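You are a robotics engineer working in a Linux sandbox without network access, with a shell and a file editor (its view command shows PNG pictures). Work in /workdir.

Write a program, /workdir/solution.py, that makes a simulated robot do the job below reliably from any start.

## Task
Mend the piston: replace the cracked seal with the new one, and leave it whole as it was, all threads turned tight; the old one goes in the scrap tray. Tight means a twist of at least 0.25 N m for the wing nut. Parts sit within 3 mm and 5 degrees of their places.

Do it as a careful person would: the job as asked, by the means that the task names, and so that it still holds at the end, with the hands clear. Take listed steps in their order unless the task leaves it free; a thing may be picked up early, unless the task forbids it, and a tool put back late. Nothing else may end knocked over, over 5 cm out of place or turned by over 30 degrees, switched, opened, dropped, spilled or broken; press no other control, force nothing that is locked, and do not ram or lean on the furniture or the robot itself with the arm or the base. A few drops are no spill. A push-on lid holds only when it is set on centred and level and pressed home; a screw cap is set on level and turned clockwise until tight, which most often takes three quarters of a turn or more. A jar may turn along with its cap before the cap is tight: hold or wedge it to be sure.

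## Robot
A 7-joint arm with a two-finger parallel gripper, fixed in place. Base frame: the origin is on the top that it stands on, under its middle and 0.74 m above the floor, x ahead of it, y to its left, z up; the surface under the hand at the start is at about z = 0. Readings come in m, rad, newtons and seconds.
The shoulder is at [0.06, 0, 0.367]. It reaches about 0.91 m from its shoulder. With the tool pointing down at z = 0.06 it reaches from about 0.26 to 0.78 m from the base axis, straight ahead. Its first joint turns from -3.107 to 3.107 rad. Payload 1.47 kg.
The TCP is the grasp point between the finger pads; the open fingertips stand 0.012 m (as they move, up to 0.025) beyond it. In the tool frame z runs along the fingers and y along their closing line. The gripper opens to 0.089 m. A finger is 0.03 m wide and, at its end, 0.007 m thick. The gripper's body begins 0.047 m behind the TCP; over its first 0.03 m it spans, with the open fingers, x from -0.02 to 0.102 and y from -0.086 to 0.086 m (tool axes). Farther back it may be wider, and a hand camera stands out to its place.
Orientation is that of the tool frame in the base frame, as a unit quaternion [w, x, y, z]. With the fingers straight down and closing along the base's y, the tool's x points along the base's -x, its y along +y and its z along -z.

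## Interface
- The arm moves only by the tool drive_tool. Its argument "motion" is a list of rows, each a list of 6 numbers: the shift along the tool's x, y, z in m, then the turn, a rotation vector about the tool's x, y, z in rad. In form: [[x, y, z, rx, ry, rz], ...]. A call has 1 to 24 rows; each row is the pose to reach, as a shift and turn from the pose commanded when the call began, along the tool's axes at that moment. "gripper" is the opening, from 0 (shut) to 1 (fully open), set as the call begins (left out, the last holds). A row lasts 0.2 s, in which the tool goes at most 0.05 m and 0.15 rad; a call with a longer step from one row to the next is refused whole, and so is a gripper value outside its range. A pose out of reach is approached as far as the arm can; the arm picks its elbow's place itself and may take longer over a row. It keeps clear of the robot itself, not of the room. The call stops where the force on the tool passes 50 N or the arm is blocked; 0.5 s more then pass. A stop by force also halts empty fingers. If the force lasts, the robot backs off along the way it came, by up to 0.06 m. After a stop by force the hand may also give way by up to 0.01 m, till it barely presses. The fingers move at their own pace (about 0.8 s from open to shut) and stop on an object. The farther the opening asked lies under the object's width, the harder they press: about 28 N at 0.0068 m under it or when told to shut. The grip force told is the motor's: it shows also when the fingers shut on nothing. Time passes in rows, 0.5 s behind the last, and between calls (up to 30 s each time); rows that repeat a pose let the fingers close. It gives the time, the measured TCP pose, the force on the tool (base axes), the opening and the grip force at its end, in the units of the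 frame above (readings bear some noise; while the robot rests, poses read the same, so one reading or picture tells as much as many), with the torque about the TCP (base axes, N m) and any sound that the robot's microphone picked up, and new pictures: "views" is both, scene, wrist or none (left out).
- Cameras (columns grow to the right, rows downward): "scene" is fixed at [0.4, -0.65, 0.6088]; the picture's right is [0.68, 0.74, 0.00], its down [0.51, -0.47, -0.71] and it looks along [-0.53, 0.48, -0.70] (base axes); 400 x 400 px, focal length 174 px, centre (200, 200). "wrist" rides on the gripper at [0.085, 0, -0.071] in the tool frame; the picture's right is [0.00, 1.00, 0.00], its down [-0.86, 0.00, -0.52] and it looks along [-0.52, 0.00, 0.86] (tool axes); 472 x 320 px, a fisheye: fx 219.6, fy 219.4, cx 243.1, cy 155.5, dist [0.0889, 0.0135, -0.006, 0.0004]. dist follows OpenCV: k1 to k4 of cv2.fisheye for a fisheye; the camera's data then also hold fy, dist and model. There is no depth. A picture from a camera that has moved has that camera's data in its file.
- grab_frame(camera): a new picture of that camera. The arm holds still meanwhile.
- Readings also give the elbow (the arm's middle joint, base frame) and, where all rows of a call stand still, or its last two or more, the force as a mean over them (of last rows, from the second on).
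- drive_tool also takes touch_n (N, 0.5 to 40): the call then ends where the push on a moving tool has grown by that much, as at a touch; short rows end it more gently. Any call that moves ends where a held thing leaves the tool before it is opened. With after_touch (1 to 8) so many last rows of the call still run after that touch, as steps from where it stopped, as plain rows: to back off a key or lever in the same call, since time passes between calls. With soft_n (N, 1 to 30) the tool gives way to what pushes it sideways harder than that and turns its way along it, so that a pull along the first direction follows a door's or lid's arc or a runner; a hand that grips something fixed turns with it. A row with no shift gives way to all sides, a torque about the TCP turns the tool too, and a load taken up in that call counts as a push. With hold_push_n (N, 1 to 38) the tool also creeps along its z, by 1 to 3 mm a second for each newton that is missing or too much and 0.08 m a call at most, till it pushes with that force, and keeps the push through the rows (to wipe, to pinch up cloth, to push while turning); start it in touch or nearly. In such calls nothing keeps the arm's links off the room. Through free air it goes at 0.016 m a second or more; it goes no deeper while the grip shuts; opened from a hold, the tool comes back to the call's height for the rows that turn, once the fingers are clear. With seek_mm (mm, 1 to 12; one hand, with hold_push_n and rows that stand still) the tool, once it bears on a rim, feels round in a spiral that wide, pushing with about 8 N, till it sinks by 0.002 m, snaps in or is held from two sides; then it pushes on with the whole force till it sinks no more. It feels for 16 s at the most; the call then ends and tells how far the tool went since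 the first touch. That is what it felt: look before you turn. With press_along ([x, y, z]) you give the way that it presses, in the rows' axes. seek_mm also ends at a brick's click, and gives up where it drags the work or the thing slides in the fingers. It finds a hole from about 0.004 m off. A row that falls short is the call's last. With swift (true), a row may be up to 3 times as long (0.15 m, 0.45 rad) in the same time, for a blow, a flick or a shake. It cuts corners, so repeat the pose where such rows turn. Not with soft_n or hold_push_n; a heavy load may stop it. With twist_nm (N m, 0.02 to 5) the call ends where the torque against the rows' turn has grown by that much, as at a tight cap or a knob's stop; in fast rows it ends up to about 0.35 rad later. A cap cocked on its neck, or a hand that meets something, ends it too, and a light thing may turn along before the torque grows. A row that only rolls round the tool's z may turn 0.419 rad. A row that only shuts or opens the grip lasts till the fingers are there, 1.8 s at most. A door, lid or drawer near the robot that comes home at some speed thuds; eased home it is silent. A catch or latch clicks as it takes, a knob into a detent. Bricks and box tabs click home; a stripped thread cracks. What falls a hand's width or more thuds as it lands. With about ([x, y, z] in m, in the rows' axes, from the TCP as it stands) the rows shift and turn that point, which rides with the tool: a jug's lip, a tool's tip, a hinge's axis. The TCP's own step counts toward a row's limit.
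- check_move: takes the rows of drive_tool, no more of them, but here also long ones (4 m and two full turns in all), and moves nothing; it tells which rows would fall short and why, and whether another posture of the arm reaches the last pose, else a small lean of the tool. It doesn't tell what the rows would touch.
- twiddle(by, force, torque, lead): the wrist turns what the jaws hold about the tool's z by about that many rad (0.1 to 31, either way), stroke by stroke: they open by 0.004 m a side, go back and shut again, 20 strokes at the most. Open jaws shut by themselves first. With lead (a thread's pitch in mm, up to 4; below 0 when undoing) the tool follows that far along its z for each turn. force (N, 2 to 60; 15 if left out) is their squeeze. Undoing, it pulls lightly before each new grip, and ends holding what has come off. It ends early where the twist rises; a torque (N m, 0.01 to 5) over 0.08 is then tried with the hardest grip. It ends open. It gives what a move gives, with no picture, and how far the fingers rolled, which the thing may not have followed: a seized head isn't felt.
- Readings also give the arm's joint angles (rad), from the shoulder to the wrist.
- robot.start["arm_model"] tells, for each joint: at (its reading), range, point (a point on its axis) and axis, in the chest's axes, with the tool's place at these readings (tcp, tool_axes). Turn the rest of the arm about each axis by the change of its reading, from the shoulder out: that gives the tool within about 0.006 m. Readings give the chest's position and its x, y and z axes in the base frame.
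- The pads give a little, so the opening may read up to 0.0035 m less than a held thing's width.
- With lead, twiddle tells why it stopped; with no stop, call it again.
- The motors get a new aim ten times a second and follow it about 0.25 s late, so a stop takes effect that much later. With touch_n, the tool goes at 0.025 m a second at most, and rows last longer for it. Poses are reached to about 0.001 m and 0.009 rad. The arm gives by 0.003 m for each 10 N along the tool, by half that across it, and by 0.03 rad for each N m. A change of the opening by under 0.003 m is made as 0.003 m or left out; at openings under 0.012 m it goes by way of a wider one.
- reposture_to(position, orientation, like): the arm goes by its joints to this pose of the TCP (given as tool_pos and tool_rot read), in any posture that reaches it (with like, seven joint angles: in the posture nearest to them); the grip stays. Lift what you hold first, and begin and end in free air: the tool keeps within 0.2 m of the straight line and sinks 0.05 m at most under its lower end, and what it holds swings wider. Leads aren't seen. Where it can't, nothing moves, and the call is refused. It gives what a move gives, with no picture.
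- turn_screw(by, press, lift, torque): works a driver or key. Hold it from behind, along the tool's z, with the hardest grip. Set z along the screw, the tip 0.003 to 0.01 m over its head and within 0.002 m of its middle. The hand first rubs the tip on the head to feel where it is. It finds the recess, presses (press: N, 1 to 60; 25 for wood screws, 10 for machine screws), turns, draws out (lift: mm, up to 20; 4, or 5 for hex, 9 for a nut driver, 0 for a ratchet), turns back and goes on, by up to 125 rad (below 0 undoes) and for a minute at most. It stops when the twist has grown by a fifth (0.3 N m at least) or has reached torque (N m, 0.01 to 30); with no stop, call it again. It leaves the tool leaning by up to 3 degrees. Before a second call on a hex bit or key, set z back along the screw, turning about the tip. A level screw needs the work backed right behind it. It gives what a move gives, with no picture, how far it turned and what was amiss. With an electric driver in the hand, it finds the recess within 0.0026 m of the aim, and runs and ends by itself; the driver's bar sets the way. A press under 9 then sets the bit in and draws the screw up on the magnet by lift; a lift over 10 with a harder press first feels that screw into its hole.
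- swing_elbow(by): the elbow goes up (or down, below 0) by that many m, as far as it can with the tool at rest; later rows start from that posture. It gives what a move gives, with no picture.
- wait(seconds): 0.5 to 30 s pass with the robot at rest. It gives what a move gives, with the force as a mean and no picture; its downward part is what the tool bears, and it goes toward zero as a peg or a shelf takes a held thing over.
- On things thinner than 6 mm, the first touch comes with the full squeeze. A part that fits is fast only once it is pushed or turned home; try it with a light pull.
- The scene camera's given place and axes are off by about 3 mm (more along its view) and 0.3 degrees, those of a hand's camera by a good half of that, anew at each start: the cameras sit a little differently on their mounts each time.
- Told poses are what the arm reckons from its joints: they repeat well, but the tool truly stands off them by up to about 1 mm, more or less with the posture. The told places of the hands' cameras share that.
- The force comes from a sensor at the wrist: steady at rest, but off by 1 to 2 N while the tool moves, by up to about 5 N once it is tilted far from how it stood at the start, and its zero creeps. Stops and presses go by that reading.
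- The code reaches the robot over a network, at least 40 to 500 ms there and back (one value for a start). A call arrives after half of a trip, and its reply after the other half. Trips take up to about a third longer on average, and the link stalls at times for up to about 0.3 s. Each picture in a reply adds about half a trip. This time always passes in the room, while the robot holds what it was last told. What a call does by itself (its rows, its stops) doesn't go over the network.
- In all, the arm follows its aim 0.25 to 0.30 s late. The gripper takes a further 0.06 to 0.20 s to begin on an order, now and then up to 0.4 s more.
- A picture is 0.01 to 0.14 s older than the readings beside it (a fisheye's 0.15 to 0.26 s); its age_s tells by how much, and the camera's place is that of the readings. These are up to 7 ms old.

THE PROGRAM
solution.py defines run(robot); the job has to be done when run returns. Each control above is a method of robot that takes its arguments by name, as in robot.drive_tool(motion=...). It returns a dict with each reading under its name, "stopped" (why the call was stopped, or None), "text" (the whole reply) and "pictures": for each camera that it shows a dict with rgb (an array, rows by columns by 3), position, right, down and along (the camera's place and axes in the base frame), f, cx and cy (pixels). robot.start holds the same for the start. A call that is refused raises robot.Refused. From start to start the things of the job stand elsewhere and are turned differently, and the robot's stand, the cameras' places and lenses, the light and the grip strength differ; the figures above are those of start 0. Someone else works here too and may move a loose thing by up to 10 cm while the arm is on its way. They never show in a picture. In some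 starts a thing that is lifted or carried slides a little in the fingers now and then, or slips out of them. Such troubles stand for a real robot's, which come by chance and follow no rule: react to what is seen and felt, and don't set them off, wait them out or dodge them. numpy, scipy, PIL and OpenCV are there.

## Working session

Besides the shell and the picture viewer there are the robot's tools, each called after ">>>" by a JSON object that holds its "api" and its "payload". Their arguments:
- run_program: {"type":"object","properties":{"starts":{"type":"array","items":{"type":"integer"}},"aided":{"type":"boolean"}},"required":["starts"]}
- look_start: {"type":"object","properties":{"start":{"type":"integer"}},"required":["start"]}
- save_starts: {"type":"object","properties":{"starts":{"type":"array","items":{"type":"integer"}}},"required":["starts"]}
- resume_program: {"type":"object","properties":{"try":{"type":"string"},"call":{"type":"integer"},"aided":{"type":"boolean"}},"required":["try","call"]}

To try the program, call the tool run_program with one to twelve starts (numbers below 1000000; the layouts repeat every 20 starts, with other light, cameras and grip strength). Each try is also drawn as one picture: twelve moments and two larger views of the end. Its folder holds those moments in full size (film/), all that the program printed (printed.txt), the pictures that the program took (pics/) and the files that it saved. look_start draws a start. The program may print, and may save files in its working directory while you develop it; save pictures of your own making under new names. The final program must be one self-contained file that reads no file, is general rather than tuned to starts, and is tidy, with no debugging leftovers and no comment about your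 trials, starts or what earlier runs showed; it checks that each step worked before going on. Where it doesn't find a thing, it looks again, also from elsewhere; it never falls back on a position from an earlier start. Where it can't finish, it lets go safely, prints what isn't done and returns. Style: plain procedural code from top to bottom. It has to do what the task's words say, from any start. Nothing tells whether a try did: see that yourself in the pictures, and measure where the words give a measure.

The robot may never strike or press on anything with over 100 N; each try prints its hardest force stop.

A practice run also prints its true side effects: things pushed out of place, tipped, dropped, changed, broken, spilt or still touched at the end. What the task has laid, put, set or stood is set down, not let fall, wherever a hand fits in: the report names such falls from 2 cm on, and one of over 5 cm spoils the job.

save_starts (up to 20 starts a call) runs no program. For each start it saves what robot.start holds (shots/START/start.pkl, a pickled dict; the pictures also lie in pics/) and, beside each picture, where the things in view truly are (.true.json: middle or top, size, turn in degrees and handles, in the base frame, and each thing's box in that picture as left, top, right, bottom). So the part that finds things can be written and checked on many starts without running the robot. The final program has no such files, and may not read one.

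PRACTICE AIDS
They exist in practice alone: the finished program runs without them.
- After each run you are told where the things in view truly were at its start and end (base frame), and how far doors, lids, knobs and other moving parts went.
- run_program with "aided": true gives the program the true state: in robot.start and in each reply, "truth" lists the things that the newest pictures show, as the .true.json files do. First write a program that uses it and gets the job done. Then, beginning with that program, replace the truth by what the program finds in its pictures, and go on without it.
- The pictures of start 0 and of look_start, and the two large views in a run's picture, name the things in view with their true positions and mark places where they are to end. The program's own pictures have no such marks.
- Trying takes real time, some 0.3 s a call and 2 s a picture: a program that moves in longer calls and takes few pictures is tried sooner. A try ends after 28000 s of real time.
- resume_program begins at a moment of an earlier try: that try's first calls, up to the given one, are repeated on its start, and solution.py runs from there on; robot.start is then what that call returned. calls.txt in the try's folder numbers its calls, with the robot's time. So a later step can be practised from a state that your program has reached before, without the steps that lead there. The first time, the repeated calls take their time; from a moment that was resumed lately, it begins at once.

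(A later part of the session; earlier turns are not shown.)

>>> {"api": "run_program", "payload": {"starts": [8,9,10,11,13,14,15,16,17,18,19,0], "aided": true}}

```text
start 8: the program ran to its end; ended at 720 s after 336 calls; force stops 0; side effects: none; picture: runs/014_start8/film.png
truly, at the start (base frame, m): piston body middle [0.106, -0.389, 0.059], turned 135.0 degrees; seal middle [0.006, -0.303, 0.009], turned 1.0 degrees; spreader middle [0.106, -0.389, 0.082], turned 135.0 degrees; valve weight middle [0.106, -0.389, 0.104], turned 135.0 degrees; wing nut middle [0.106, -0.389, 0.125], turned 135.0 degrees; cracked seal middle [0.106, -0.389, 0.074], turned 135.0 degrees; scrap tray top [0.296, -0.428, 0.004], turned 110.0 degrees; leaflet middle [-0.046, -0.637, 0.133], turned 144.0 degrees
truly, at the end (base frame, m): seal middle [0.106, -0.388, 0.074], turned 14.0 degrees; spreader middle [0.106, -0.389, 0.082], turned 134.0 degrees; valve weight middle [0.106, -0.389, 0.104], turned -1.0 degrees; wing nut middle [0.106, -0.389, 0.125], turned 116.0 degrees; cracked seal middle [0.295, -0.429, 0.013], turned -115.0 degrees; scrap tray top [0.296, -0.428, 0.004], turned 110.0 degrees; scrap tray middle [0.296, -0.428, 0.016], turned 110.0 degrees; leaflet middle [-0.046, -0.637, 0.133], turned 144.0 degrees; frog middle [0.219, -0.106, 0.038], turned 147.0 degrees
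done 3.291057483

start 9: the program ran to its end; ended at 798 s after 329 calls; force stops 0; side effects: none; picture: runs/014_start9/film.png
truly, at the start (base frame, m): seal middle [0.274, -0.403, 0.009], turned -117.0 degrees; spreader middle [0.106, -0.389, 0.082], turned 135.0 degrees; valve weight middle [0.106, -0.389, 0.104], turned 135.0 degrees; wing nut middle [0.106, -0.389, 0.125], turned 135.0 degrees; cracked seal middle [0.106, -0.389, 0.074], turned 135.0 degrees; scrap tray top [0.338, -0.538, 0.004], turned 151.0 degrees; scrap tray middle [0.338, -0.538, 0.016], turned 151.0 degrees
truly, at the end (base frame, m): seal middle [0.107, -0.389, 0.074], turned 180.0 degrees; spreader middle [0.106, -0.389, 0.082], turned 74.0 degrees; valve weight middle [0.106, -0.389, 0.104], turned 134.0 degrees; wing nut middle [0.106, -0.389, 0.125], turned 106.0 degrees; cracked seal middle [0.338, -0.538, 0.013], turned 106.0 degrees; scrap tray top [0.338, -0.538, 0.004], turned 151.0 degrees; leaflet middle [-0.1, -0.616, 0.133], turned 138.0 degrees; scrap tray middle [0.338, -0.538, 0.016], turned 151.0 degrees; frog middle [0.219, -0.106, 0.038], turned 147.0 degrees
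done 3.256867404

start 10: the program ran to its end; ended at 694 s after 325 calls; force stops 0; side effects: none; picture: runs/014_start10/film.png
truly, at the start (base frame, m): piston body middle [0.071, -0.424, 0.059], turned 135.0 degrees; seal middle [0.029, -0.305, 0.009], turned 84.0 degrees; spreader middle [0.071, -0.424, 0.082], turned 135.0 degrees; valve weight middle [0.071, -0.424, 0.104], turned 135.0 degrees; wing nut middle [0.071, -0.424, 0.125], turned 135.0 degrees; cracked seal middle [0.071, -0.424, 0.074], turned 135.0 degrees; scrap tray top [0.244, -0.624, 0.004], turned 107.0 degrees; leaflet middle [-0.18, -0.575, 0.133], turned 151.0 degrees; tallow tin middle [-0.477, -0.378, 0.023], turned 135.0 degrees
truly, at the end (base frame, m): seal middle [0.071, -0.424, 0.074], turned 120.0 degrees; spreader middle [0.071, -0.425, 0.082], turned 135.0 degrees; valve weight middle [0.071, -0.424, 0.104], turned 134.0 degrees; wing nut middle [0.071, -0.424, 0.125], turned 113.0 degrees; cracked seal middle [0.244, -0.624, 0.013], turned 62.0 degrees; scrap tray top [0.244, -0.624, 0.004], turned 107.0 degrees; leaflet middle [-0.18, -0.575, 0.133], turned 151.0 degrees; scrap tray middle [0.244, -0.624, 0.016], turned 107.0 degrees; frog middle [0.184, -0.141, 0.038], turned 147.0 degrees
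done 3.231029369

start 11: the program ran to its end; ended at 852 s after 365 calls; force stops 0; side effects: none; picture: runs/014_start11/film.png
truly, at the start (base frame, m): seal middle [0.27, -0.304, 0.009], turned -53.0 degrees; spreader middle [0.283, -0.424, 0.082], turned 135.0 degrees; valve weight middle [0.283, -0.424, 0.104], turned 135.0 degrees; wing nut middle [0.283, -0.424, 0.125], turned 135.0 degrees; cracked seal middle [0.283, -0.424, 0.074], turned 135.0 degrees; scrap tray top [0.476, -0.564, 0.004], turned 147.0 degrees
truly, at the end (base frame, m): seal middle [0.283, -0.424, 0.074], turned -75.0 degrees; spreader middle [0.282, -0.425, 0.082], turned 134.0 degrees; valve weight middle [0.282, -0.424, 0.104], turned 134.0 degrees; wing nut middle [0.283, -0.424, 0.125], turned 108.0 degrees; cracked seal middle [0.475, -0.565, 0.013], turned 72.0 degrees; scrap tray top [0.476, -0.564, 0.004], turned 147.0 degrees; leaflet middle [0.135, -0.649, 0.133], turned 141.0 degrees; scrap tray middle [0.476, -0.564, 0.016], turned 147.0 degrees; frog middle [0.396, -0.142, 0.038], turned 147.0 degrees
done 3.402970876

start 13: the program ran to its end; ended at 961 s after 411 calls; force stops 0; side effects: none; picture: runs/014_start13/film.png
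truly, at the start (base frame, m): seal middle [0.313, -0.444, 0.009], turned -3.0 degrees; spreader middle [0.177, -0.46, 0.082], turned 135.0 degrees; valve weight middle [0.177, -0.46, 0.104], turned 135.0 degrees; wing nut middle [0.177, -0.46, 0.125], turned 135.0 degrees; cracked seal middle [0.177, -0.46, 0.074], turned 135.0 degrees; scrap tray top [0.245, -0.674, 0.004], turned 130.0 degrees; frog middle [0.29, -0.177, 0.038], turned 147.0 degrees
truly, at the end (base frame, m): seal middle [0.177, -0.459, 0.074], turned -15.0 degrees; spreader middle [0.176, -0.459, 0.082], turned 74.0 degrees; valve weight middle [0.176, -0.46, 0.104], turned 161.0 degrees; wing nut middle [0.177, -0.46, 0.125], turned 113.0 degrees; cracked seal middle [0.248, -0.68, 0.013], turned 64.0 degrees; scrap tray top [0.245, -0.674, 0.004], turned 130.0 degrees; scrap tray middle [0.245, -0.674, 0.016], turned 130.0 degrees; leaflet middle [-0.015, -0.758, 0.133], turned 132.0 degrees; frog middle [0.29, -0.177, 0.038], turned 147.0 degrees
setback the spreader does not come off the rod
setback the spreader does not come off the rod
setback the fingers did not close on the cracked seal
setback the spreader slipped out of the fingers
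done 4.298344405

start 14: the program ran to its end; ended at 535 s after 253 calls; force stops 0; side effects: none; picture: runs/014_start14/film.png
truly, at the start (base frame, m): piston body middle [0.212, -0.354, 0.059], turned 135.0 degrees; seal middle [0.131, -0.26, 0.009], turned -163.0 degrees; spreader middle [0.212, -0.354, 0.082], turned 135.0 degrees; valve weight middle [0.212, -0.354, 0.104], turned 135.0 degrees; wing nut middle [0.212, -0.354, 0.125], turned 135.0 degrees; cracked seal middle [0.212, -0.354, 0.074], turned 135.0 degrees; scrap tray top [0.387, -0.402, 0.004], turned 102.0 degrees; leaflet middle [0.067, -0.458, 0.133], turned 143.0 degrees; scrap tray middle [0.387, -0.402, 0.016], turned 102.0 degrees
truly, at the end (base frame, m): piston body middle [0.212, -0.354, 0.059], turned 135.0 degrees; seal middle [0.212, -0.353, 0.075], turned -136.0 degrees; spreader middle [0.373, -0.415, 0.017], turned -176.0 degrees; valve weight middle [0.291, -0.432, 0.009], turned -165.0 degrees; wing nut middle [0.291, -0.275, 0.013], turned -43.0 degrees; cracked seal middle [0.413, -0.434, 0.016], turned -136.0 degrees; scrap tray top [0.383, -0.403, 0.004], turned 104.0 degrees; leaflet middle [0.067, -0.458, 0.133], turned 143.0 degrees
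setback the fingers met something on the way to the spreader
setback the fingers did not close on the spreader
setback the fingers did not close on the spreader
setback the fingers met something on the way to the spreader
 line 849, in attempt
    raise RuntimeError("too many")
RuntimeError: too many

start 15: the program ran to its end; ended at 867 s after 374 calls; force stops 0; side effects: none; picture: runs/014_start15/film.png
truly, at the start (base frame, m): seal middle [0.282, -0.253, 0.009], turned 38.0 degrees; spreader middle [0.141, -0.283, 0.082], turned 135.0 degrees; valve weight middle [0.141, -0.283, 0.104], turned 135.0 degrees; wing nut middle [0.141, -0.283, 0.125], turned 135.0 degrees; cracked seal middle [0.141, -0.283, 0.074], turned 135.0 degrees; scrap tray top [0.304, -0.416, 0.004], turned 138.0 degrees; leaflet middle [-0.006, -0.454, 0.133], turned 118.0 degrees; scrap tray middle [0.304, -0.416, 0.016], turned 138.0 degrees
truly, at the end (base frame, m): seal middle [0.141, -0.282, 0.074], turned 75.0 degrees; spreader middle [0.141, -0.282, 0.082], turned 19.0 degrees; valve weight middle [0.141, -0.282, 0.104], turned 60.0 degrees; wing nut middle [0.141, -0.283, 0.125], turned 110.0 degrees; cracked seal middle [0.323, -0.425, 0.013], turned 64.0 degrees; scrap tray top [0.297, -0.419, 0.004], turned 138.0 degrees; leaflet middle [-0.006, -0.454, 0.133], turned 118.0 degrees; scrap tray middle [0.297, -0.419, 0.016], turned 138.0 degrees; frog middle [0.255, 0.0, 0.038], turned 147.0 degrees
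setback the fingers met something on the way to the spreader
setback the fingers did not close on the valve weight
done 3.811021377

start 16: the program ran to its end; ended at 747 s after 331 calls; force stops 0; side effects: none; picture: runs/014_start16/film.png
truly, at the start (base frame, m): seal middle [0.33, -0.394, 0.009], turned -2.0 degrees; spreader middle [0.212, -0.424, 0.082], turned 135.0 degrees; valve weight middle [0.212, -0.424, 0.104], turned 135.0 degrees; wing nut middle [0.212, -0.424, 0.125], turned 135.0 degrees; cracked seal middle [0.212, -0.424, 0.074], turned 135.0 degrees; scrap tray top [0.425, -0.508, 0.004], turned 163.0 degrees; leaflet middle [0.048, -0.559, 0.133], turned 152.0 degrees
truly, at the end (base frame, m): seal middle [0.212, -0.424, 0.074], turned -30.0 degrees; spreader middle [0.211, -0.424, 0.082], turned 139.0 degrees; valve weight middle [0.212, -0.424, 0.104], turned 165.0 degrees; wing nut middle [0.212, -0.424, 0.125], turned -75.0 degrees; cracked seal middle [0.426, -0.508, 0.013], turned 103.0 degrees; scrap tray top [0.425, -0.508, 0.004], turned 163.0 degrees; leaflet middle [0.048, -0.559, 0.133], turned 152.0 degrees; scrap tray middle [0.425, -0.508, 0.016], turned 163.0 degrees; frog middle [0.325, -0.141, 0.038], turned 147.0 degrees
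done 3.253770035

start 17: the program ran to its end; ended at 738 s after 335 calls; force stops 0; side effects: none; picture: runs/014_start17/film.png
truly, at the start (base frame, m): piston body middle [0.212, -0.495, 0.059], turned 135.0 degrees; seal middle [0.234, -0.386, 0.009], turned 138.0 degrees; spreader middle [0.212, -0.495, 0.082], turned 135.0 degrees; valve weight middle [0.212, -0.495, 0.104], turned 135.0 degrees; wing nut middle [0.212, -0.495, 0.125], turned 135.0 degrees; cracked seal middle [0.212, -0.495, 0.074], turned 135.0 degrees; scrap tray top [0.42, -0.648, 0.004], turned 116.0 degrees; leaflet middle [0.094, -0.719, 0.133], turned 139.0 degrees
truly, at the end (base frame, m): seal middle [0.212, -0.495, 0.074], turned -151.0 degrees; spreader middle [0.212, -0.495, 0.082], turned 134.0 degrees; valve weight middle [0.212, -0.495, 0.104], turned 134.0 degrees; wing nut middle [0.212, -0.495, 0.125], turned 110.0 degrees; cracked seal middle [0.419, -0.644, 0.013], turned -124.0 degrees; scrap tray top [0.42, -0.648, 0.004], turned 116.0 degrees; leaflet middle [0.094, -0.719, 0.133], turned 139.0 degrees; scrap tray middle [0.42, -0.648, 0.016], turned 116.0 degrees; frog middle [0.325, -0.212, 0.038], turned 147.0 degrees
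done 3.254560801

start 18: the program ran to its end; ended at 754 s after 328 calls; force stops 0; side effects: none; picture: runs/014_start18/film.png
truly, at the start (base frame, m): seal middle [-0.003, -0.344, 0.009], turned -149.0 degrees; spreader middle [0.071, -0.424, 0.082], turned 135.0 degrees; valve weight middle [0.071, -0.424, 0.104], turned 135.0 degrees; wing nut middle [0.071, -0.424, 0.125], turned 135.0 degrees; cracked seal middle [0.071, -0.424, 0.074], turned 135.0 degrees; scrap tray top [0.207, -0.55, 0.004], turned 139.0 degrees; frog middle [0.184, -0.141, 0.038], turned 147.0 degrees; scrap tray middle [0.207, -0.55, 0.016], turned 139.0 degrees
truly, at the end (base frame, m): seal middle [0.071, -0.424, 0.074], turned -47.0 degrees; spreader middle [0.071, -0.424, 0.082], turned 133.0 degrees; valve weight middle [0.07, -0.424, 0.104], turned 133.0 degrees; wing nut middle [0.071, -0.424, 0.125], turned 106.0 degrees; cracked seal middle [0.206, -0.55, 0.013], turned 94.0 degrees; scrap tray top [0.207, -0.55, 0.004], turned 139.0 degrees; leaflet middle [-0.178, -0.532, 0.133], turned 146.0 degrees; scrap tray middle [0.207, -0.55, 0.016], turned 139.0 degrees; frog middle [0.184, -0.141, 0.038], turned 147.0 degrees
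done 3.297888404

start 19: the program ran to its end; ended at 880 s after 426 calls; force stops 0; side effects: none; picture: runs/014_start19/film.png
truly, at the start (base frame, m): piston body middle [0.141, -0.354, 0.059], turned 135.0 degrees; seal middle [0.304, -0.349, 0.009], turned 144.0 degrees; spreader middle [0.141, -0.354, 0.082], turned 135.0 degrees; valve weight middle [0.141, -0.354, 0.104], turned 135.0 degrees; wing nut middle [0.141, -0.354, 0.125], turned 135.0 degrees; cracked seal middle [0.141, -0.354, 0.074], turned 135.0 degrees; scrap tray top [0.237, -0.581, 0.004], turned 126.0 degrees; leaflet middle [-0.015, -0.698, 0.133], turned 134.0 degrees; tallow tin middle [-0.407, -0.308, 0.023], turned 135.0 degrees
truly, at the end (base frame, m): seal middle [0.141, -0.353, 0.074], turned 164.0 degrees; spreader middle [0.141, -0.354, 0.082], turned 133.0 degrees; valve weight middle [0.141, -0.354, 0.104], turned 133.0 degrees; wing nut middle [0.141, -0.354, 0.125], turned 117.0 degrees; cracked seal middle [0.236, -0.583, 0.013], turned 64.0 degrees; scrap tray top [0.237, -0.581, 0.004], turned 126.0 degrees; scrap tray middle [0.237, -0.581, 0.016], turned 126.0 degrees; frog middle [0.255, -0.071, 0.038], turned 147.0 degrees; leaflet middle [-0.015, -0.698, 0.133], turned 134.0 degrees
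setback the wing nut does not come off the rod
setback the valve weight does not come off the rod
done 4.06351321

start 0: the program ran to its end; ended at 878 s after 366 calls; force stops 0; side effects: none; picture: runs/014_start0/film.png
truly, at the start (base frame, m): piston body middle [0.141, -0.354, 0.059], turned 135.0 degrees; seal middle [0.028, -0.36, 0.009], turned -116.0 degrees; spreader middle [0.141, -0.354, 0.082], turned 135.0 degrees; valve weight middle [0.141, -0.354, 0.104], turned 135.0 degrees; wing nut middle [0.141, -0.354, 0.125], turned 135.0 degrees; cracked seal middle [0.141, -0.354, 0.074], turned 135.0 degrees; scrap tray top [0.222, -0.53, 0.004], turned 138.0 degrees; leaflet middle [-0.103, -0.534, 0.133], turned 124.0 degrees
truly, at the end (base frame, m): seal middle [0.141, -0.353, 0.074], turned -60.0 degrees; spreader middle [0.141, -0.354, 0.082], turned 134.0 degrees; valve weight middle [0.142, -0.354, 0.104], turned 133.0 degrees; wing nut middle [0.141, -0.354, 0.125], turned 107.0 degrees; cracked seal middle [0.223, -0.53, 0.013], turned 78.0 degrees; scrap tray top [0.222, -0.53, 0.004], turned 138.0 degrees; scrap tray middle [0.222, -0.53, 0.016], turned 138.0 degrees; leaflet middle [-0.103, -0.534, 0.133], turned 124.0 degrees; frog middle [0.255, -0.071, 0.038], turned 147.0 degrees
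done 3.408088885
```

```bash
cd /workdir; grep -h -i -E "sound|heard|crack[^e]|thud|click" runs/014_*/log.txt | cut -c1-220 | head; for s in 8 9 10 11 13 15 16 17 18 19 0; do echo $s $(grep -E "^tight" runs/014_start$s/log.txt | sed -E 's/.*, (-?[0-9.]+)\] \[.*/\1/' | tr '\n' ' ') "| probes" $(grep -E "^probe" runs/014_start$s/log.txt | awk '{print substr($2,1,2)}' | tr '\n' ' ') "|" $(grep -E "^seated" runs/014_start$s/log.txt | sed -E 's/.* ([0-9.]+)\] \[.*/\1/' | tr '\n' ' ') $(grep -E "^sliding seal" runs/014_start$s/log.txt | sed -E 's/.* ([0-9.]+)\]/F\1/'); done; tail -22 runs/014_start9/log.txt | cut -c1-140 | grep -v wait | head -14
```

```text
8 0.28 0.43 0.29 0.35 0.34 0.39 0.36 0.49 | probes se sp va wi | 66.1 69.9 95.9 F5.8
9 0.49 | probes se sp va wi wi | 65.9 69.1 95.3 F4.0
10 0.31 0.48 | probes se sp va wi | 65.9 69.3 95.6 F3.5
11 0.29 0.44 0.41 0.26 0.4 0.4 0.39 0.34 0.29 0.37 0.32 0.3 0.42 0.31 0.44 0.4 0.37 0.35 0.45 0.48 | probes se sp va wi | seated seal [ 0.9 0.4 66. ] [0.1, -0.9, 1.0] 69.3 95.5 F4.8
13 0.42 0.45 0.47 | probes se sp va wi | seated seal [-0. -0.1 66. ] [0.1, -2.5, 0.0] 70.2 95.3 F5.4
15 0.43 0.31 0.33 0.32 0.41 0.48 | probes se sp va va va wi | 65.8 69.6 96.2 F8.6
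16 0.42 0.6 | probes se sp va wi wi | 66.1 71.5 95.4 F4.8
17 0.38 0.32 0.37 0.36 0.46 | probes se sp va wi | 65.6 69.2 95.6 F3.6
18 0.74 | probes se sp va wi | 65.9 70.2 96.3 F8.3
19 0.26 0.35 0.36 0.32 0.37 0.37 0.34 0.38 0.3 0.35 0.41 0.37 0.43 0.41 0.49 | probes se sp va va va va va va va wi wi wi wi wi | 66.2 70.4 96.3 F7.1
0 0.23 0.45 0.39 0.36 0.37 0.4 0.33 0.42 0.18 0.34 0.33 0.34 0.41 0.39 0.39 0.37 0.28 0.43 0.42 0.4 0.46 | probes se sp va wi | 66.3 69.8 95.9 F5.1
do up 0.1123 0.0211 [-0.03, -0.03, 0.02] [-0.1, 0.4, 0.2] True
   #311 drive 736.8 [ 105.6 -389.   141.1] y-11 0.0643 [-0.2, 0.1, -0.3] 0.0 
   #312 drive 741.9 [ 106.  -388.9  140.3] y154 0.0643 [-0.1, 0.1, -0.4] 0.0 
   #313 drive 743.2 [ 105.5 -389.2  140.2] y170 0.0643 [0.0, 0.4, -0.3] 0.01 
   #314 drive 745.2 [ 105.4 -389.   140.3] y170 0.0216 [-0.3, -0.7, -0.3] 0.02 
   #315 drive 749.1 [ 105.5 -389.   140.3] y134 0.0216 [0.4, 0.1, -0.2] -0.1 stopped in row 11: the torque grew by the amount asked; the com
do up 0.1122 0.0216 [-0.03, 0.0, -0.1] [0.4, 0.1, -0.2] False
   #316 drive 754.7 [ 105.6 -389.   140.8] y124 0.0211 [-0.1, -0.2, 0.1] 0.14 
   #317 drive 760.4 [ 105.7 -389.2  141.1] y113 0.0211 [0.2, 0.5, 2.9] 0.14 
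   #318 drive 766.1 [ 105.7 -389.1  141.3] y103 0.0211 [0.4, 0.4, 2.7] 0.2 
   #319 drive 774.6 [ 105.7 -389.1  141.3] y92 0.0211 [-0.7, 0.2, 3.0] 0.45 
   #320 drive 782.2 [ 105.8 -389.1  141.3] y81 0.0216 [-2.0, 2.2, 5.3] 0.62 
   #321 drive 787.4 [ 105.8 -389.1  141.2] y77 0.0216 [-0.3, -0.8, -0.1] 0.44 stopped in row 13: the torque grew by the amount asked; the co
   #322 drive 788.5 [ 105.8 -389.1  141.2] y77 0.0216 [-0.9, 0.2, 1.7] 0.52 
```

```bash
cd /workdir; for s in 13 14 15 19; do echo "== $s"; grep -v "^   #.*[0-9] $" runs/014_start$s/log.txt | grep -E -B5 -A1 "^SETBACK" | grep -v "^--" | sed -E 's/the commanded pose is now.*//; s/ +/ /g' | cut -c1-135 | head -34; done
```

```text
== 13
set down valve weight True [ 1.117e+02 -3.478e+02 2.000e-01]
===== park spreader
closed spreader [-1. 0. 40.7] [-0.5 0. 40.7]
in hand spreader [-1. 0. 40.7] [-1.4 -0. 0.7] 0.3190
 #134 drive 317.2 [ 177.1 -460.5 132.2] y105 0.0097 [1.0, 0.0, -0.1] -0.01 stopped in row 6: the held thing left the tool; 
SETBACK the spreader does not come off the rod
FIND spreader
FOUND {'name': 'spreader', 'centre': [0.177, -0.46, 0.083], 'size': [0.047, 0.047, 0.026], 'yaw': 135.0, 'tilt': 0, 'foot_top_z': [0.07
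closed spreader [ 1.5 0.1 40.7] [ 0.9 0.3 40.7]
in hand spreader [ 1.5 0. 40.7] [-2.1 0. 1.7] 0.3236
 #150 drive 346.0 [ 176.7 -459.1 127.8] y105 0.0097 [0.1, -0.1, 0.1] -0.03 stopped in row 5: the held thing left the tool; 
SETBACK the spreader does not come off the rod
FIND spreader
 #171 drive 384.9 [ 323.9 -544.9 43.1] y120 0.0239 [0.3, -0.1, 0.1] 0.01 stopped in row 9: TOUCH
 truth spreader [0.324, -0.545, 0.017] 150.0000 0 [ 0. 0. 26.1]
 truth cracked seal [0.324, -0.545, 0.008] 150.0000 0 [ 0. 0. 35.1]
set down spreader True [ 323.8 -544.6 3. ]
===== scrap cracked seal
SETBACK the fingers did not close on the cracked seal
FIND cracked seal
closed spreader [-0.1 -0.1 40.7] [-0.3 -0. 40.7]
in hand spreader [-0.1 0. 40.7] [-1.2 -0.1 1.2] 0.3717
 #260 drive 556.7 [ 244.9 -671.3 147.2] y120 0.0 [0.0, -0.2, -0.4] -0.01 stopped in row 4: the held thing left the tool; 
 truth spreader [0.249, -0.681, 0.021] 59.0000 0 
 truth cracked seal [0.248, -0.68, 0.013] 64.0000 0 
SETBACK the spreader slipped out of the fingers
FIND spreader
== 14
===== fit_back spreader
refit spreader [ 377.4 -396.4 0. ] -105.5035 0.5571
 #196 drive 424.8 [ 377.9 -397.2 47.4] y60 0.0443 [0.7, -0.5, 0.7] 0.01 stopped in row 7: TOUCH
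 truth spreader [0.375, -0.396, 0.017] -164.0000 0 [ 0.5 3.3 30.4]
 truth cracked seal [0.408, -0.41, 0.025] -157.0000 32 [ -3.9 -32.3 22.6]
SETBACK the fingers met something on the way to the spreader
FIND spreader
 #211 drive 451.3 [ 375.3 -397. 47.4] y60 0.0441 [1.2, -0.7, 1.1] 0.01 stopped in row 7: TOUCH
 truth spreader [0.373, -0.394, 0.017] -164.0000 0 [-1.5 3.6 30.4]
 truth cracked seal [0.406, -0.411, 0.025] -163.0000 31 [ -3.3 -33.5 22.5]
 truth spreader [0.374, -0.396, 0.02] -162.0000 8 [-1.8 3.7 34.6]
 truth cracked seal [0.4, -0.411, 0.03] -167.0000 37 [ -1.9 -26.4 24.8]
SETBACK the fingers did not close on the spreader
 truth spreader [0.385, -0.404, 0.017] -156.0000 0 [-2. -5.9 43.6]
 truth spreader [0.378, -0.407, 0.017] -166.0000 0 [ 4.1 6.5 28.9]
 truth cracked seal [0.415, -0.429, 0.023] -152.0000 26 [ 15.8 -34.9 22.8]
 truth spreader [0.379, -0.413, 0.018] -175.0000 2 [ 7.5 2.9 28.4]
 truth cracked seal [0.419, -0.426, 0.029] -144.0000 49 [ 9.3 -39.1 17.4]
 truth scrap tray [0.39, -0.401, 0.016] 103.0000 0 [-7.1 -4.4 30.4]
SETBACK the fingers did not close on the spreader
 truth spreader [0.377, -0.413, 0.017] -176.0000 0 [ 8.1 4.7 29.2]
FIND spreader
FOUND {'name': 'spreader', 'centre': [0.377, -0.413, 0.017], 'size': [0.047, 0.047, 0.026], 'yaw': -176.0, 'tilt': 0, 'foot_top_z': [0.
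refit spreader [ 376.6 -413.3 4. ] -116.9076 0.5285
 #243 drive 518.2 [ 376.9 -413.8 49.4] y120 0.0441 [0.2, 0.6, 1.6] 0.02 stopped in row 7: TOUCH
 truth cracked seal [0.417, -0.433, 0.017] -136.0000 9 [ 36.6 -25. 32.5]
SETBACK the fingers met something on the way to the spreader
 truth spreader [0.373, -0.415, 0.017] -176.0000 0 [-0.7 3.8 32.3]
== 15
 truth seal [0.141, -0.282, 0.075] 75.0000 0 [-0.6 0.4 16.7]
seated seal [-0. 0.3 65.8] [0.8, -2.5, -1.1]
===== fit_back spreader
refit spreader [ 277.5 -418.5 0. ] 76.1154 0.5178
 #195 drive 429.0 [ 278.5 -418.5 49. ] y90 0.0445 [0.9, 0.0, 0.6] 0.01 stopped in row 7: TOUCH
SETBACK the fingers met something on the way to the spreader
 truth spreader [0.27, -0.424, 0.017] 76.0000 0 [ 5.5 7.2 32.1]
 truth spreader [0.141, -0.282, 0.082] 19.0000 0 [ 0.2 -0.1 27.9]
seated spreader [-0.3 0.2 69.6] [0.7, -0.4, -0.2]
===== fit_back valve weight
refit valve weight [ 382.8 -347.6 0. ] 90.4191 0.5548
 truth valve weight [0.438, -0.379, 0.009] 91.0000 0 
SETBACK the fingers did not close on the valve weight
FIND valve weight
== 19
 truth wing nut [0.141, -0.354, 0.134] -176.0000 0 [-0.2 0.2 15.6]
refit wing nut [ 141.2 -353.6 121.2] 4.1549 0.4048
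closed wing nut [-0.4 0.1 27.6] [-0.1 -0.1 27.6]
in hand wing nut [-0.4 0. 27.6] [ 0.4 0. -0.4] 0.4212
 #98 drive 233.8 [ 141. -353.4 185.2] y-176 0.0 [-0.1, -0.1, 0.3] -0.01 stopped in row 8: the held thing left the tool; 
SETBACK the wing nut does not come off the rod
FIND wing nut
set down wing nut True [ 219.1 -276.4 -1. ]
===== park valve weight
closed valve weight [-0.6 -0. 34.5] [ 0.1 -0.3 34.5]
in hand valve weight [-0.6 0. 34.5] [-0.1 -0. 0.1] 0.2817
 #130 drive 288.9 [ 140.6 -353.7 178.8] y105 0.0 [-0.1, -0.4, 0.3] 0.0 stopped in row 11: the held thing left the tool; 
SETBACK the valve weight does not come off the rod
FIND valve weight
```

```bash
cd /workdir && ls && ls src tmp runs | head -120 && cat build.sh && cat src/05_head.py src/10_shapes.py src/20_fit.py
```

```text
build.sh
pics
runs
shots
solution.py
src
start0
tmp
runs:
002_start1
003_start0
004_start0
005_start0
006_start0
007_start0
008_start0
009_start0
010_start0
010_start12
011_start0
012_start0
013_start1
013_start12
013_start17
013_start2
013_start3
013_start4
013_start5
013_start6
013_start7
014_start0
014_start10
014_start11
014_start13
014_start14
014_start15
014_start16
014_start17
014_start18
014_start19
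014_start8
014_start9

src:
05_head.py
10_shapes.py
20_fit.py
40_motion.py
50_handle.py
60_nut.py
80_aided.py
81_try.py

tmp:
a.png
base.py
g1.py
g2.py
g3.py
g4.py
geo.py
kin.py
lay.py
lib.py
log.txt
m_scene0.png
m_scene1.png
m_wrist0.png
m_wrist1.png
mont.py
r1.py
sheet.py
t.py
#!/bin/bash
# usage: build.sh file...
out=solution.py; : > $out
for f in "$@"; do cat src/$f.py >> $out; printf '\n\n' >> $out; done
python -c "
s=open('$out').read().rstrip()+'\n'; open('$out','w').write(s); compile(s,'s','exec'); print('built',len(s.splitlines()),'lines')"
"""Mend the piston: strip the rod, swap the cracked seal for the new one, rebuild, and tighten the wing nut.

Lengths are in metres and angles in radians, except the parts' sections, which are in millimetres.
A pose is a pair (position, rotation matrix); a part's position is the middle of its underside.
"""
from types import SimpleNamespace

import cv2
import numpy as np
from scipy.spatial.transform import Rotation

MM = 0.001
UP = np.array([0.0, 0.0, 1.0])

# The robot.
SHOULDER = np.array([0.06, 0.0])
CAMERA_IN_HAND = np.array([0.085, 0.0, -0.071])
FULL_OPENING = 0.089
CARRY_Z = 0.185                  # TCP height at which a held part clears the rod
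FREE_Z = 0.25                    # TCP height for changes of posture
SURVEY_Z = 0.38
HAND_BALLS = np.array([[0, 0.066, -0.065, 0.022], [0, -0.066, -0.065, 0.022], [0, 0.02, -0.1, 0.04],
                       [0, -0.02, -0.1, 0.04], [0.085, 0, -0.071, 0.026], [0.045, 0, -0.071, 0.026],
                       [-0.045, 0, -0.115, 0.03], [0, 0, -0.2, 0.06]])      # tool x, y, z and radius

# The piston, as the leaflet shows it: closed (radius, height) sections of its turned parts.
BODY = [(0, 58), (26, 58), (26, 66), (0, 66)]
SEAL = [(5.5, 0), (26.8, 0), (29, 16.8), (26.1, 16.8), (24, 3), (5.5, 3)]
SPREADER = [(5.5, 0), (22.7, 0), (23.5, 6), (12, 6), (12, 26), (5.5, 26)]
WEIGHT = [(5.5, 0), (21, 0), (21, 4), (19, 4), (19, 7), (13, 9), (13, 17), (5.5, 17)]
NUT = [(5.5, 0), (11, 0), (9.5, 14), (5.5, 14)]
WING = [(10.4, 5.3), (26, 15.5), (25, 24), (17.5, 25), (9.3, 14.3)]
WING_HALF = 2.4
SPREADER_PORTS = (17, 3, 6)      # six ports: their distance from the axis, radius and height
CELL = 0.25                      # grain of the section masks
ROD_TOP = 0.125
THREAD_START = 0.1212            # the nut's underside when it rests on the thread
PITCH = 0.0015
TIGHT = 0.45                     # N m, well over the 0.25 asked
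TRAY_HALF = np.array([0.07, 0.055])
TRAY_RIM, TRAY_FLOOR = 0.032, 0.004


class Setback(Exception):
    """A step did not work."""


# ---------------------------------------------------------------- geometry

def wrap(angle, period=2 * np.pi):
    return (angle + period / 2) % period - period / 2


def spin(yaw):
    return Rotation.from_euler("z", yaw).as_matrix()


def at(point, z):
    return np.array([point[0], point[1], z])


def pose_of(reading):
    w, x, y, z = reading["tool_rot"]
    return np.array(reading["tool_pos"], float), Rotation.from_quat([x, y, z, w]).as_matrix()


def placed(pose, points):
    return points @ pose[1].T + pose[0]


def compose(outer, inner):
    return placed(outer, inner[0]), outer[1] @ inner[1]


def invert(pose):
    return -pose[0] @ pose[1], pose[1].T


def split(rotation):
    """A rotation as a yaw, followed by a lean given as a level rotation vector."""
    axis = np.cross(UP, rotation[:, 2])
    lean = axis / (np.linalg.norm(axis) + 1e-12) * np.arccos(np.clip(rotation[2, 2], -1, 1))
    level = Rotation.from_rotvec(-lean).as_matrix() @ rotation
    return np.arctan2(level[1, 0], level[0, 0]), lean


def hand_rotation(yaw, lean=np.zeros(3)):
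    """The hand pointing down, with its camera on the side opposite to yaw."""
    return Rotation.from_rotvec(lean).as_matrix() @ spin(yaw) @ np.diag([-1.0, 1.0, -1.0])


def hand_angles(rotation):
    return split(rotation @ np.diag([-1.0, 1.0, -1.0]))


def polar(point):
    """Distance and bearing from the arm's first axis."""
    offset = point[:2] - SHOULDER
    return np.hypot(*offset), np.arctan2(offset[1], offset[0])


def roll_at(point, yaw):
    """The last joint's angle with the hand at this place and yaw; the same rule gives the yaw for a roll."""
    return wrap(np.pi + polar(point)[1] - yaw)


def lean_at(point, angle=None):
    """The lean that brings a place very near or very far within reach; a positive angle points the fingers outward."""
    distance, bearing = polar(point)
    if angle is None:
        angle = np.arcsin(np.clip((distance - np.clip(distance, 0.255, 0.69)) / 0.25, -0.5, 0.5))
    return angle * np.array([np.sin(bearing), -np.cos(bearing), 0.0])


def tip_reach(opening):
    """How far the fingertips stand beyond the TCP."""
    return float(np.interp(opening, [0.026, 0.044, 0.062, 0.08, 0.089], [0.025, 0.0235, 0.0205, 0.0158, 0.012]))


# ---------------------------------------------------------------- models of the parts

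def make_shape(sections, wing=None, ports=None):
    """A solid of revolution from closed (radius, height) sections in mm, with two flat wings or six ports if given."""
    def mask(polygons):
        grid = np.zeros((640, 160), np.uint8)
        for polygon in polygons:
            cv2.fillPoly(grid, [np.round(np.array(polygon) / CELL).astype(np.int32)], 1)
        return cv2.erode(grid, np.ones((3, 3), np.uint8)) > 0

    circles = [(0.0, 0.0, radius, height) for radius, height in sorted({c for section in sections for c in section})]
    if ports:
        circles += [(ports[0] * np.cos(a), ports[0] * np.sin(a), *ports[1:]) for a in np.arange(6) * np.pi / 3]
    points, tangents = [], []
    for x, y, radius, height in circles:
        for a in np.linspace(0, 2 * np.pi, int(radius * 3) + 8, endpoint=False):
            points.append([x + radius * np.cos(a), y + radius * np.sin(a), height])
            tangents.append([-np.sin(a), np.cos(a), 0.0])
    for (x0, z0), (x1, z1) in zip(wing or [], (wing or [])[1:]):
        length = np.hypot(x1 - x0, z1 - z0)
        for t in np.arange(1.0, length, 2.0) / length:
            for sx, sy in ((1, 1), (1, -1), (-1, 1), (-1, -1)):
                points.append([sx * (x0 + t * (x1 - x0)), sy * WING_HALF, z0 + t * (z1 - z0)])
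                tangents.append([sx * (x1 - x0) / length, 0.0, (z1 - z0) / length])
    for x, z in (wing or [])[1:-1]:
        points += [[side * x, y, z] for side in (-1, 1) for y in (-1.2, 0.0, 1.2)]
        tangents += [[0.0, 1.0, 0.0]] * 6
    walls = [(a, b) for section in sections for a, b in zip(section, section[1:]) if b[1] - a[1] > 3]
    return SimpleNamespace(points=np.array(points) * MM, tangents=np.array(tangents), walls=walls,
                           body=mask(sections), wings=mask([wing]) if wing else None)


def raised(section, height):
    return [(r, z + height) for r, z in section]


def make_part(name, shape, seat, width, top, bite, period=None):
    """seat: its height on the rod; width, top, bite: it is gripped where it is that wide, that far below that height;
    period: the turn after which it looks the same, if it is not round."""
    return SimpleNamespace(name=name, shape=shape, seat=seat, width=width, top=top, bite=bite, period=period,
                           pose=None, in_hand=None, seen_in_hand=None)


def make_parts():
    return SimpleNamespace(
        nut=make_part("wing nut", make_shape([NUT], wing=WING), 0.112, 0.0212, 0.014, 0.011, np.pi),
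        weight=make_part("valve weight", make_shape([WEIGHT]), 0.095, 0.026, 0.017, 0.0072),
        spreader=make_part("spreader", make_shape([SPREADER], ports=SPREADER_PORTS), 0.069, 0.024, 0.026, 0.0105,
                           np.pi / 3),
        old_seal=make_part("cracked seal", make_shape([SEAL]), 0.066, 0.0576, 0.017, 0.013),
        new_seal=make_part("seal", make_shape([SEAL]), 0.066, 0.0576, 0.017, 0.013))


def whole_piston():
    return make_shape([BODY, raised(SEAL, 66), raised(SPREADER, 69), raised(WEIGHT, 95), raised(NUT, 112)],
                      wing=raised(WING, 112))
def project(view, points, mount):
    """Pixels of base-frame points in a wrist picture; mount is the camera's shift and turn on its bracket."""
    d = ((points - view.place) @ view.axes - mount[:3]) @ Rotation.from_rotvec(mount[3:]).as_matrix()
    side = np.hypot(d[..., 0], d[..., 1]) + 1e-12
    angle = np.arctan2(side, d[..., 2])
    bent = angle * np.polyval(np.r_[view.dist[::-1], 1.0], np.minimum(angle, 1.5) ** 2)
    return view.centre + view.focal * d[..., :2] * (bent / side)[..., None]


def sample(image, pixels):
    """Image values between pixels, for an array of pixels of any shape."""
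    flat = np.zeros((-(-pixels[..., 0].size // 1000) * 1000, 2), np.float32)
    flat[:pixels[..., 0].size] = pixels.reshape(-1, 2)
    values = cv2.remap(image, flat.reshape(-1, 1000, 2), None, cv2.INTER_LINEAR, borderMode=cv2.BORDER_REPLICATE)
    return values.reshape(len(flat), -1)[:pixels[..., 0].size].reshape(pixels.shape[:-1] + image.shape[2:])


def camera_axes(picture):
    u, _, vt = np.linalg.svd(np.array([picture["right"], picture["down"], picture["along"]], float).T)
    return u @ vt


def make_view(picture, reading, bracket):
    """A wrist picture with the hand's pose; bracket leads from the TCP to the camera, in the camera's axes."""
    rgb, axes = np.asarray(picture["rgb"], np.float32), camera_axes(picture)
    return SimpleNamespace(rgb=rgb, smooth=cv2.GaussianBlur(rgb, (0, 0), 0.7), axes=axes,
                           place=pose_of(reading)[0] + axes @ bracket, dist=np.array(picture["dist"], float),
                           focal=np.array([picture["f"], picture["fy"]]),
                           centre=np.array([picture["cx"], picture["cy"]]),
                           tool=pose_of(reading), opening=reading["opening"])


def in_sight(view, points, mount):
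    """Which points lie in the picture and are hidden by neither the fingers nor the hand."""
    pixels = project(view, points, mount)
    height, width = view.rgb.shape[:2]
    seen = np.all((pixels > 3) & (pixels < [width - 4, height - 35]), axis=-1)
    eye = (view.place + view.axes @ mount[:3] - view.tool[0]) @ view.tool[1]
    ray = (points - view.tool[0]) @ view.tool[1] - eye
    ray[..., 1] = np.abs(ray[..., 1]) + 1e-9
    eye[1] = 0.0
    half, tip = view.opening / 2, tip_reach(view.opening)
    for low, high in (([-0.016, half - 0.0005, tip - 0.06], [0.016, half + 0.009, tip + 0.001]),
                      ([-0.016, half + 0.004, tip - 0.1], [0.016, half + 0.016, tip - 0.02]),
                      ([-0.018, half + 0.004, tip - 0.1], [0.018, 0.09, tip - 0.045])):
        a, b = (np.array(low) - eye) / ray, (np.array(high) - eye) / ray
        enter, leave = np.minimum(a, b).max(axis=-1), np.maximum(a, b).min(axis=-1)
        seen &= ~((enter < leave) & (enter < 1.0) & (leave > 0.0))
    return seen


def inside(shape, points):
    """Which points, in the shape's own frame, lie in its material."""
    x, y, z = np.moveaxis(points / MM, -1, 0)
    row = np.clip(np.round(z / CELL), 0, 639).astype(int)
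    hit = shape.body[row, np.minimum(np.round(np.hypot(x, y) / CELL), 159).astype(int)]
    if shape.wings is not None:
        hit |= shape.wings[row, np.minimum(np.round(np.abs(x) / CELL), 159).astype(int)] & (np.abs(y) < WING_HALF - CELL)
    return hit & (z > 0)


def outline(shape, pose, view, mount):
    """The shape's edges that the picture can show: their points in the shape's frame and their pixel normals."""
    eye = (view.place - pose[0]) @ pose[1]
    points, tangents = [shape.points], [shape.tangents]
    for (r0, z0), (r1, z1) in shape.walls:
        slope = (r1 - r0) / (z1 - z0)
        graze = (r0 + slope * (eye[2] / MM - z0)) * MM / np.hypot(eye[0], eye[1])
        if abs(graze) < 0.9:
            z = np.arange(z0 + 1.0, z1, 2.0)[:, None]
            for a in np.arctan2(eye[1], eye[0]) + np.arccos(graze) * np.array([-1, 1]):
                outward = np.array([np.cos(a), np.sin(a), 0.0])
                points.append(((r0 + slope * (z - z0)) * outward + z * UP) * MM)
                tangents.append(np.tile(slope * outward + UP, (len(z), 1)))
    points, tangents = np.vstack(points), np.vstack(tangents)
    rays = (eye - points) / np.linalg.norm(eye - points, axis=1, keepdims=True)
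    seen = ~inside(shape, points[:, None] + rays[:, None] * np.arange(0.6, 70, 0.8)[:, None] * MM).any(axis=1)
    seen &= in_sight(view, placed(pose, points), mount)
    points, tangents = points[seen], tangents[seen]
    along = project(view, placed(pose, points + tangents * 1e-4), mount) - project(view, placed(pose, points), mount)
    along /= np.linalg.norm(along, axis=1, keepdims=True) + 1e-12
    return points, along[:, ::-1] * [1, -1]


def contrast(view, pixels, normals):
    """The colour step across each pixel along its normal."""
    return np.linalg.norm(sample(view.smooth, pixels + 0.7 * normals) - sample(view.smooth, pixels - 0.7 * normals), axis=-1)


def nearest_edges(view, pixels, normals, reach):
    """For each pixel, how far along its normal the picture's edge lies, and how much to trust that."""
    offsets = np.arange(-reach - 0.5, reach + 0.75, 0.25)
    steps = contrast(view, pixels[:, None] + offsets[:, None] * normals[:, None], normals[:, None])
    steps = cv2.GaussianBlur(steps, (5, 1), 1.0)
    before, here, after = steps[:, :-2], steps[:, 1:-1], steps[:, 2:]
    merit = np.where((here > before) & (here >= after), here * np.exp(-(offsets[1:-1] / reach) ** 2), 0.0)
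    best = (np.arange(len(pixels)), merit.argmax(axis=1))
    shift = 0.125 * (after[best] - before[best]) / np.maximum(2 * here[best] - before[best] - after[best], 1e-6)
    strength = np.where(merit[best] > 0, here[best], 0.0)
    return offsets[1:-1][best[1]] + np.clip(shift, -0.25, 0.25), strength ** 2 / (strength ** 2 + 12.0 ** 2)


def fit(shape, pose, views, mount, slack, axes=np.eye(3), reaches=(3, 2, 1.5, 1.2, 1.2)):
    """Fit the shape's pose to the pictures' edges.

    slack says how far the shift and the turn about the given axes may stray from the pose given, and, with six more
    numbers, how far the camera's mount may. Returns the pose, the mount and the share of the edges that match.
    """
    slack = np.r_[slack, np.zeros(12 - len(slack))]
    free = np.flatnonzero(slack)

    def state(x):
        change = np.zeros(12)
        change[free] = x * slack[free]
        turn = Rotation.from_rotvec(axes @ change[3:6]).as_matrix()
        return (pose[0] + axes @ change[:3], turn @ pose[1]), mount + change[6:]

    x, match = np.zeros(len(free)), 0.0
    for reach in reaches:
        rows, misses, trusts = [], [], []
        now, now_mount = state(x)
        nudged = [state(x + 1e-3 * step) for step in np.eye(len(free))]
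        for view in views:
            points, normals = outline(shape, now, view, now_mount)
            if len(points) < 20:
                continue
            pixels = project(view, placed(now, points), now_mount)
            miss, trust = nearest_edges(view, pixels, normals, reach)
            moved = [project(view, placed(p, points), m) - pixels for p, m in nudged]
            rows.append(np.einsum("kni,ni->nk", np.array(moved), normals) / 1e-3)
            misses.append(miss)
            trusts.append(trust)
        if not rows:
            return pose, mount, 0.0
        rows, misses, trusts = np.vstack(rows), np.concatenate(misses), np.concatenate(trusts)
        step = np.zeros(len(free))
        for _ in range(5):
            agree = trusts / (1 + ((misses - rows @ step) / (0.35 * reach)) ** 2)
            step = np.linalg.solve((rows.T * agree) @ rows + np.eye(len(free)), (rows.T * agree) @ misses - x)
        x, match = x + step, float(np.mean(trusts * (np.abs(misses - rows @ step) < 0.6)))
    return (*state(x), match)




def best_fit(shape, poses, views, mount, span, slack, axes=np.eye(3), step=0.001):
    """Try the poses, each shifted over a level grid, and fit the most promising; returns the best pose and its match."""
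    ticks = np.arange(-span, span + step / 2, step)
    grid = np.array([[x, y, 0.0] for x in ticks for y in ticks])
    guesses = []
    for pose in poses:
        scores = np.zeros(len(grid))
        for view in views:
            points, normals = outline(shape, pose, view, mount)
            if len(points) >= 20:
                points, normals = points[::2], normals[::2]
                pixels = project(view, placed(pose, points) + grid[:, None], mount)
                steps = contrast(view, pixels, normals) - 0.7 * contrast(view, pixels, normals[:, ::-1] * [1, -1])
                scores += np.tanh(steps / 25).mean(axis=1)
        guesses.append((scores.max(), (pose[0] + grid[scores.argmax()], pose[1])))
    guesses.sort(key=lambda guess: -guess[0])
    fits = [fit(shape, pose, views, mount, slack, axes) for _, pose in guesses[:4]]
    pose, _, match = max(fits, key=lambda result: result[2])
    return pose, match
```

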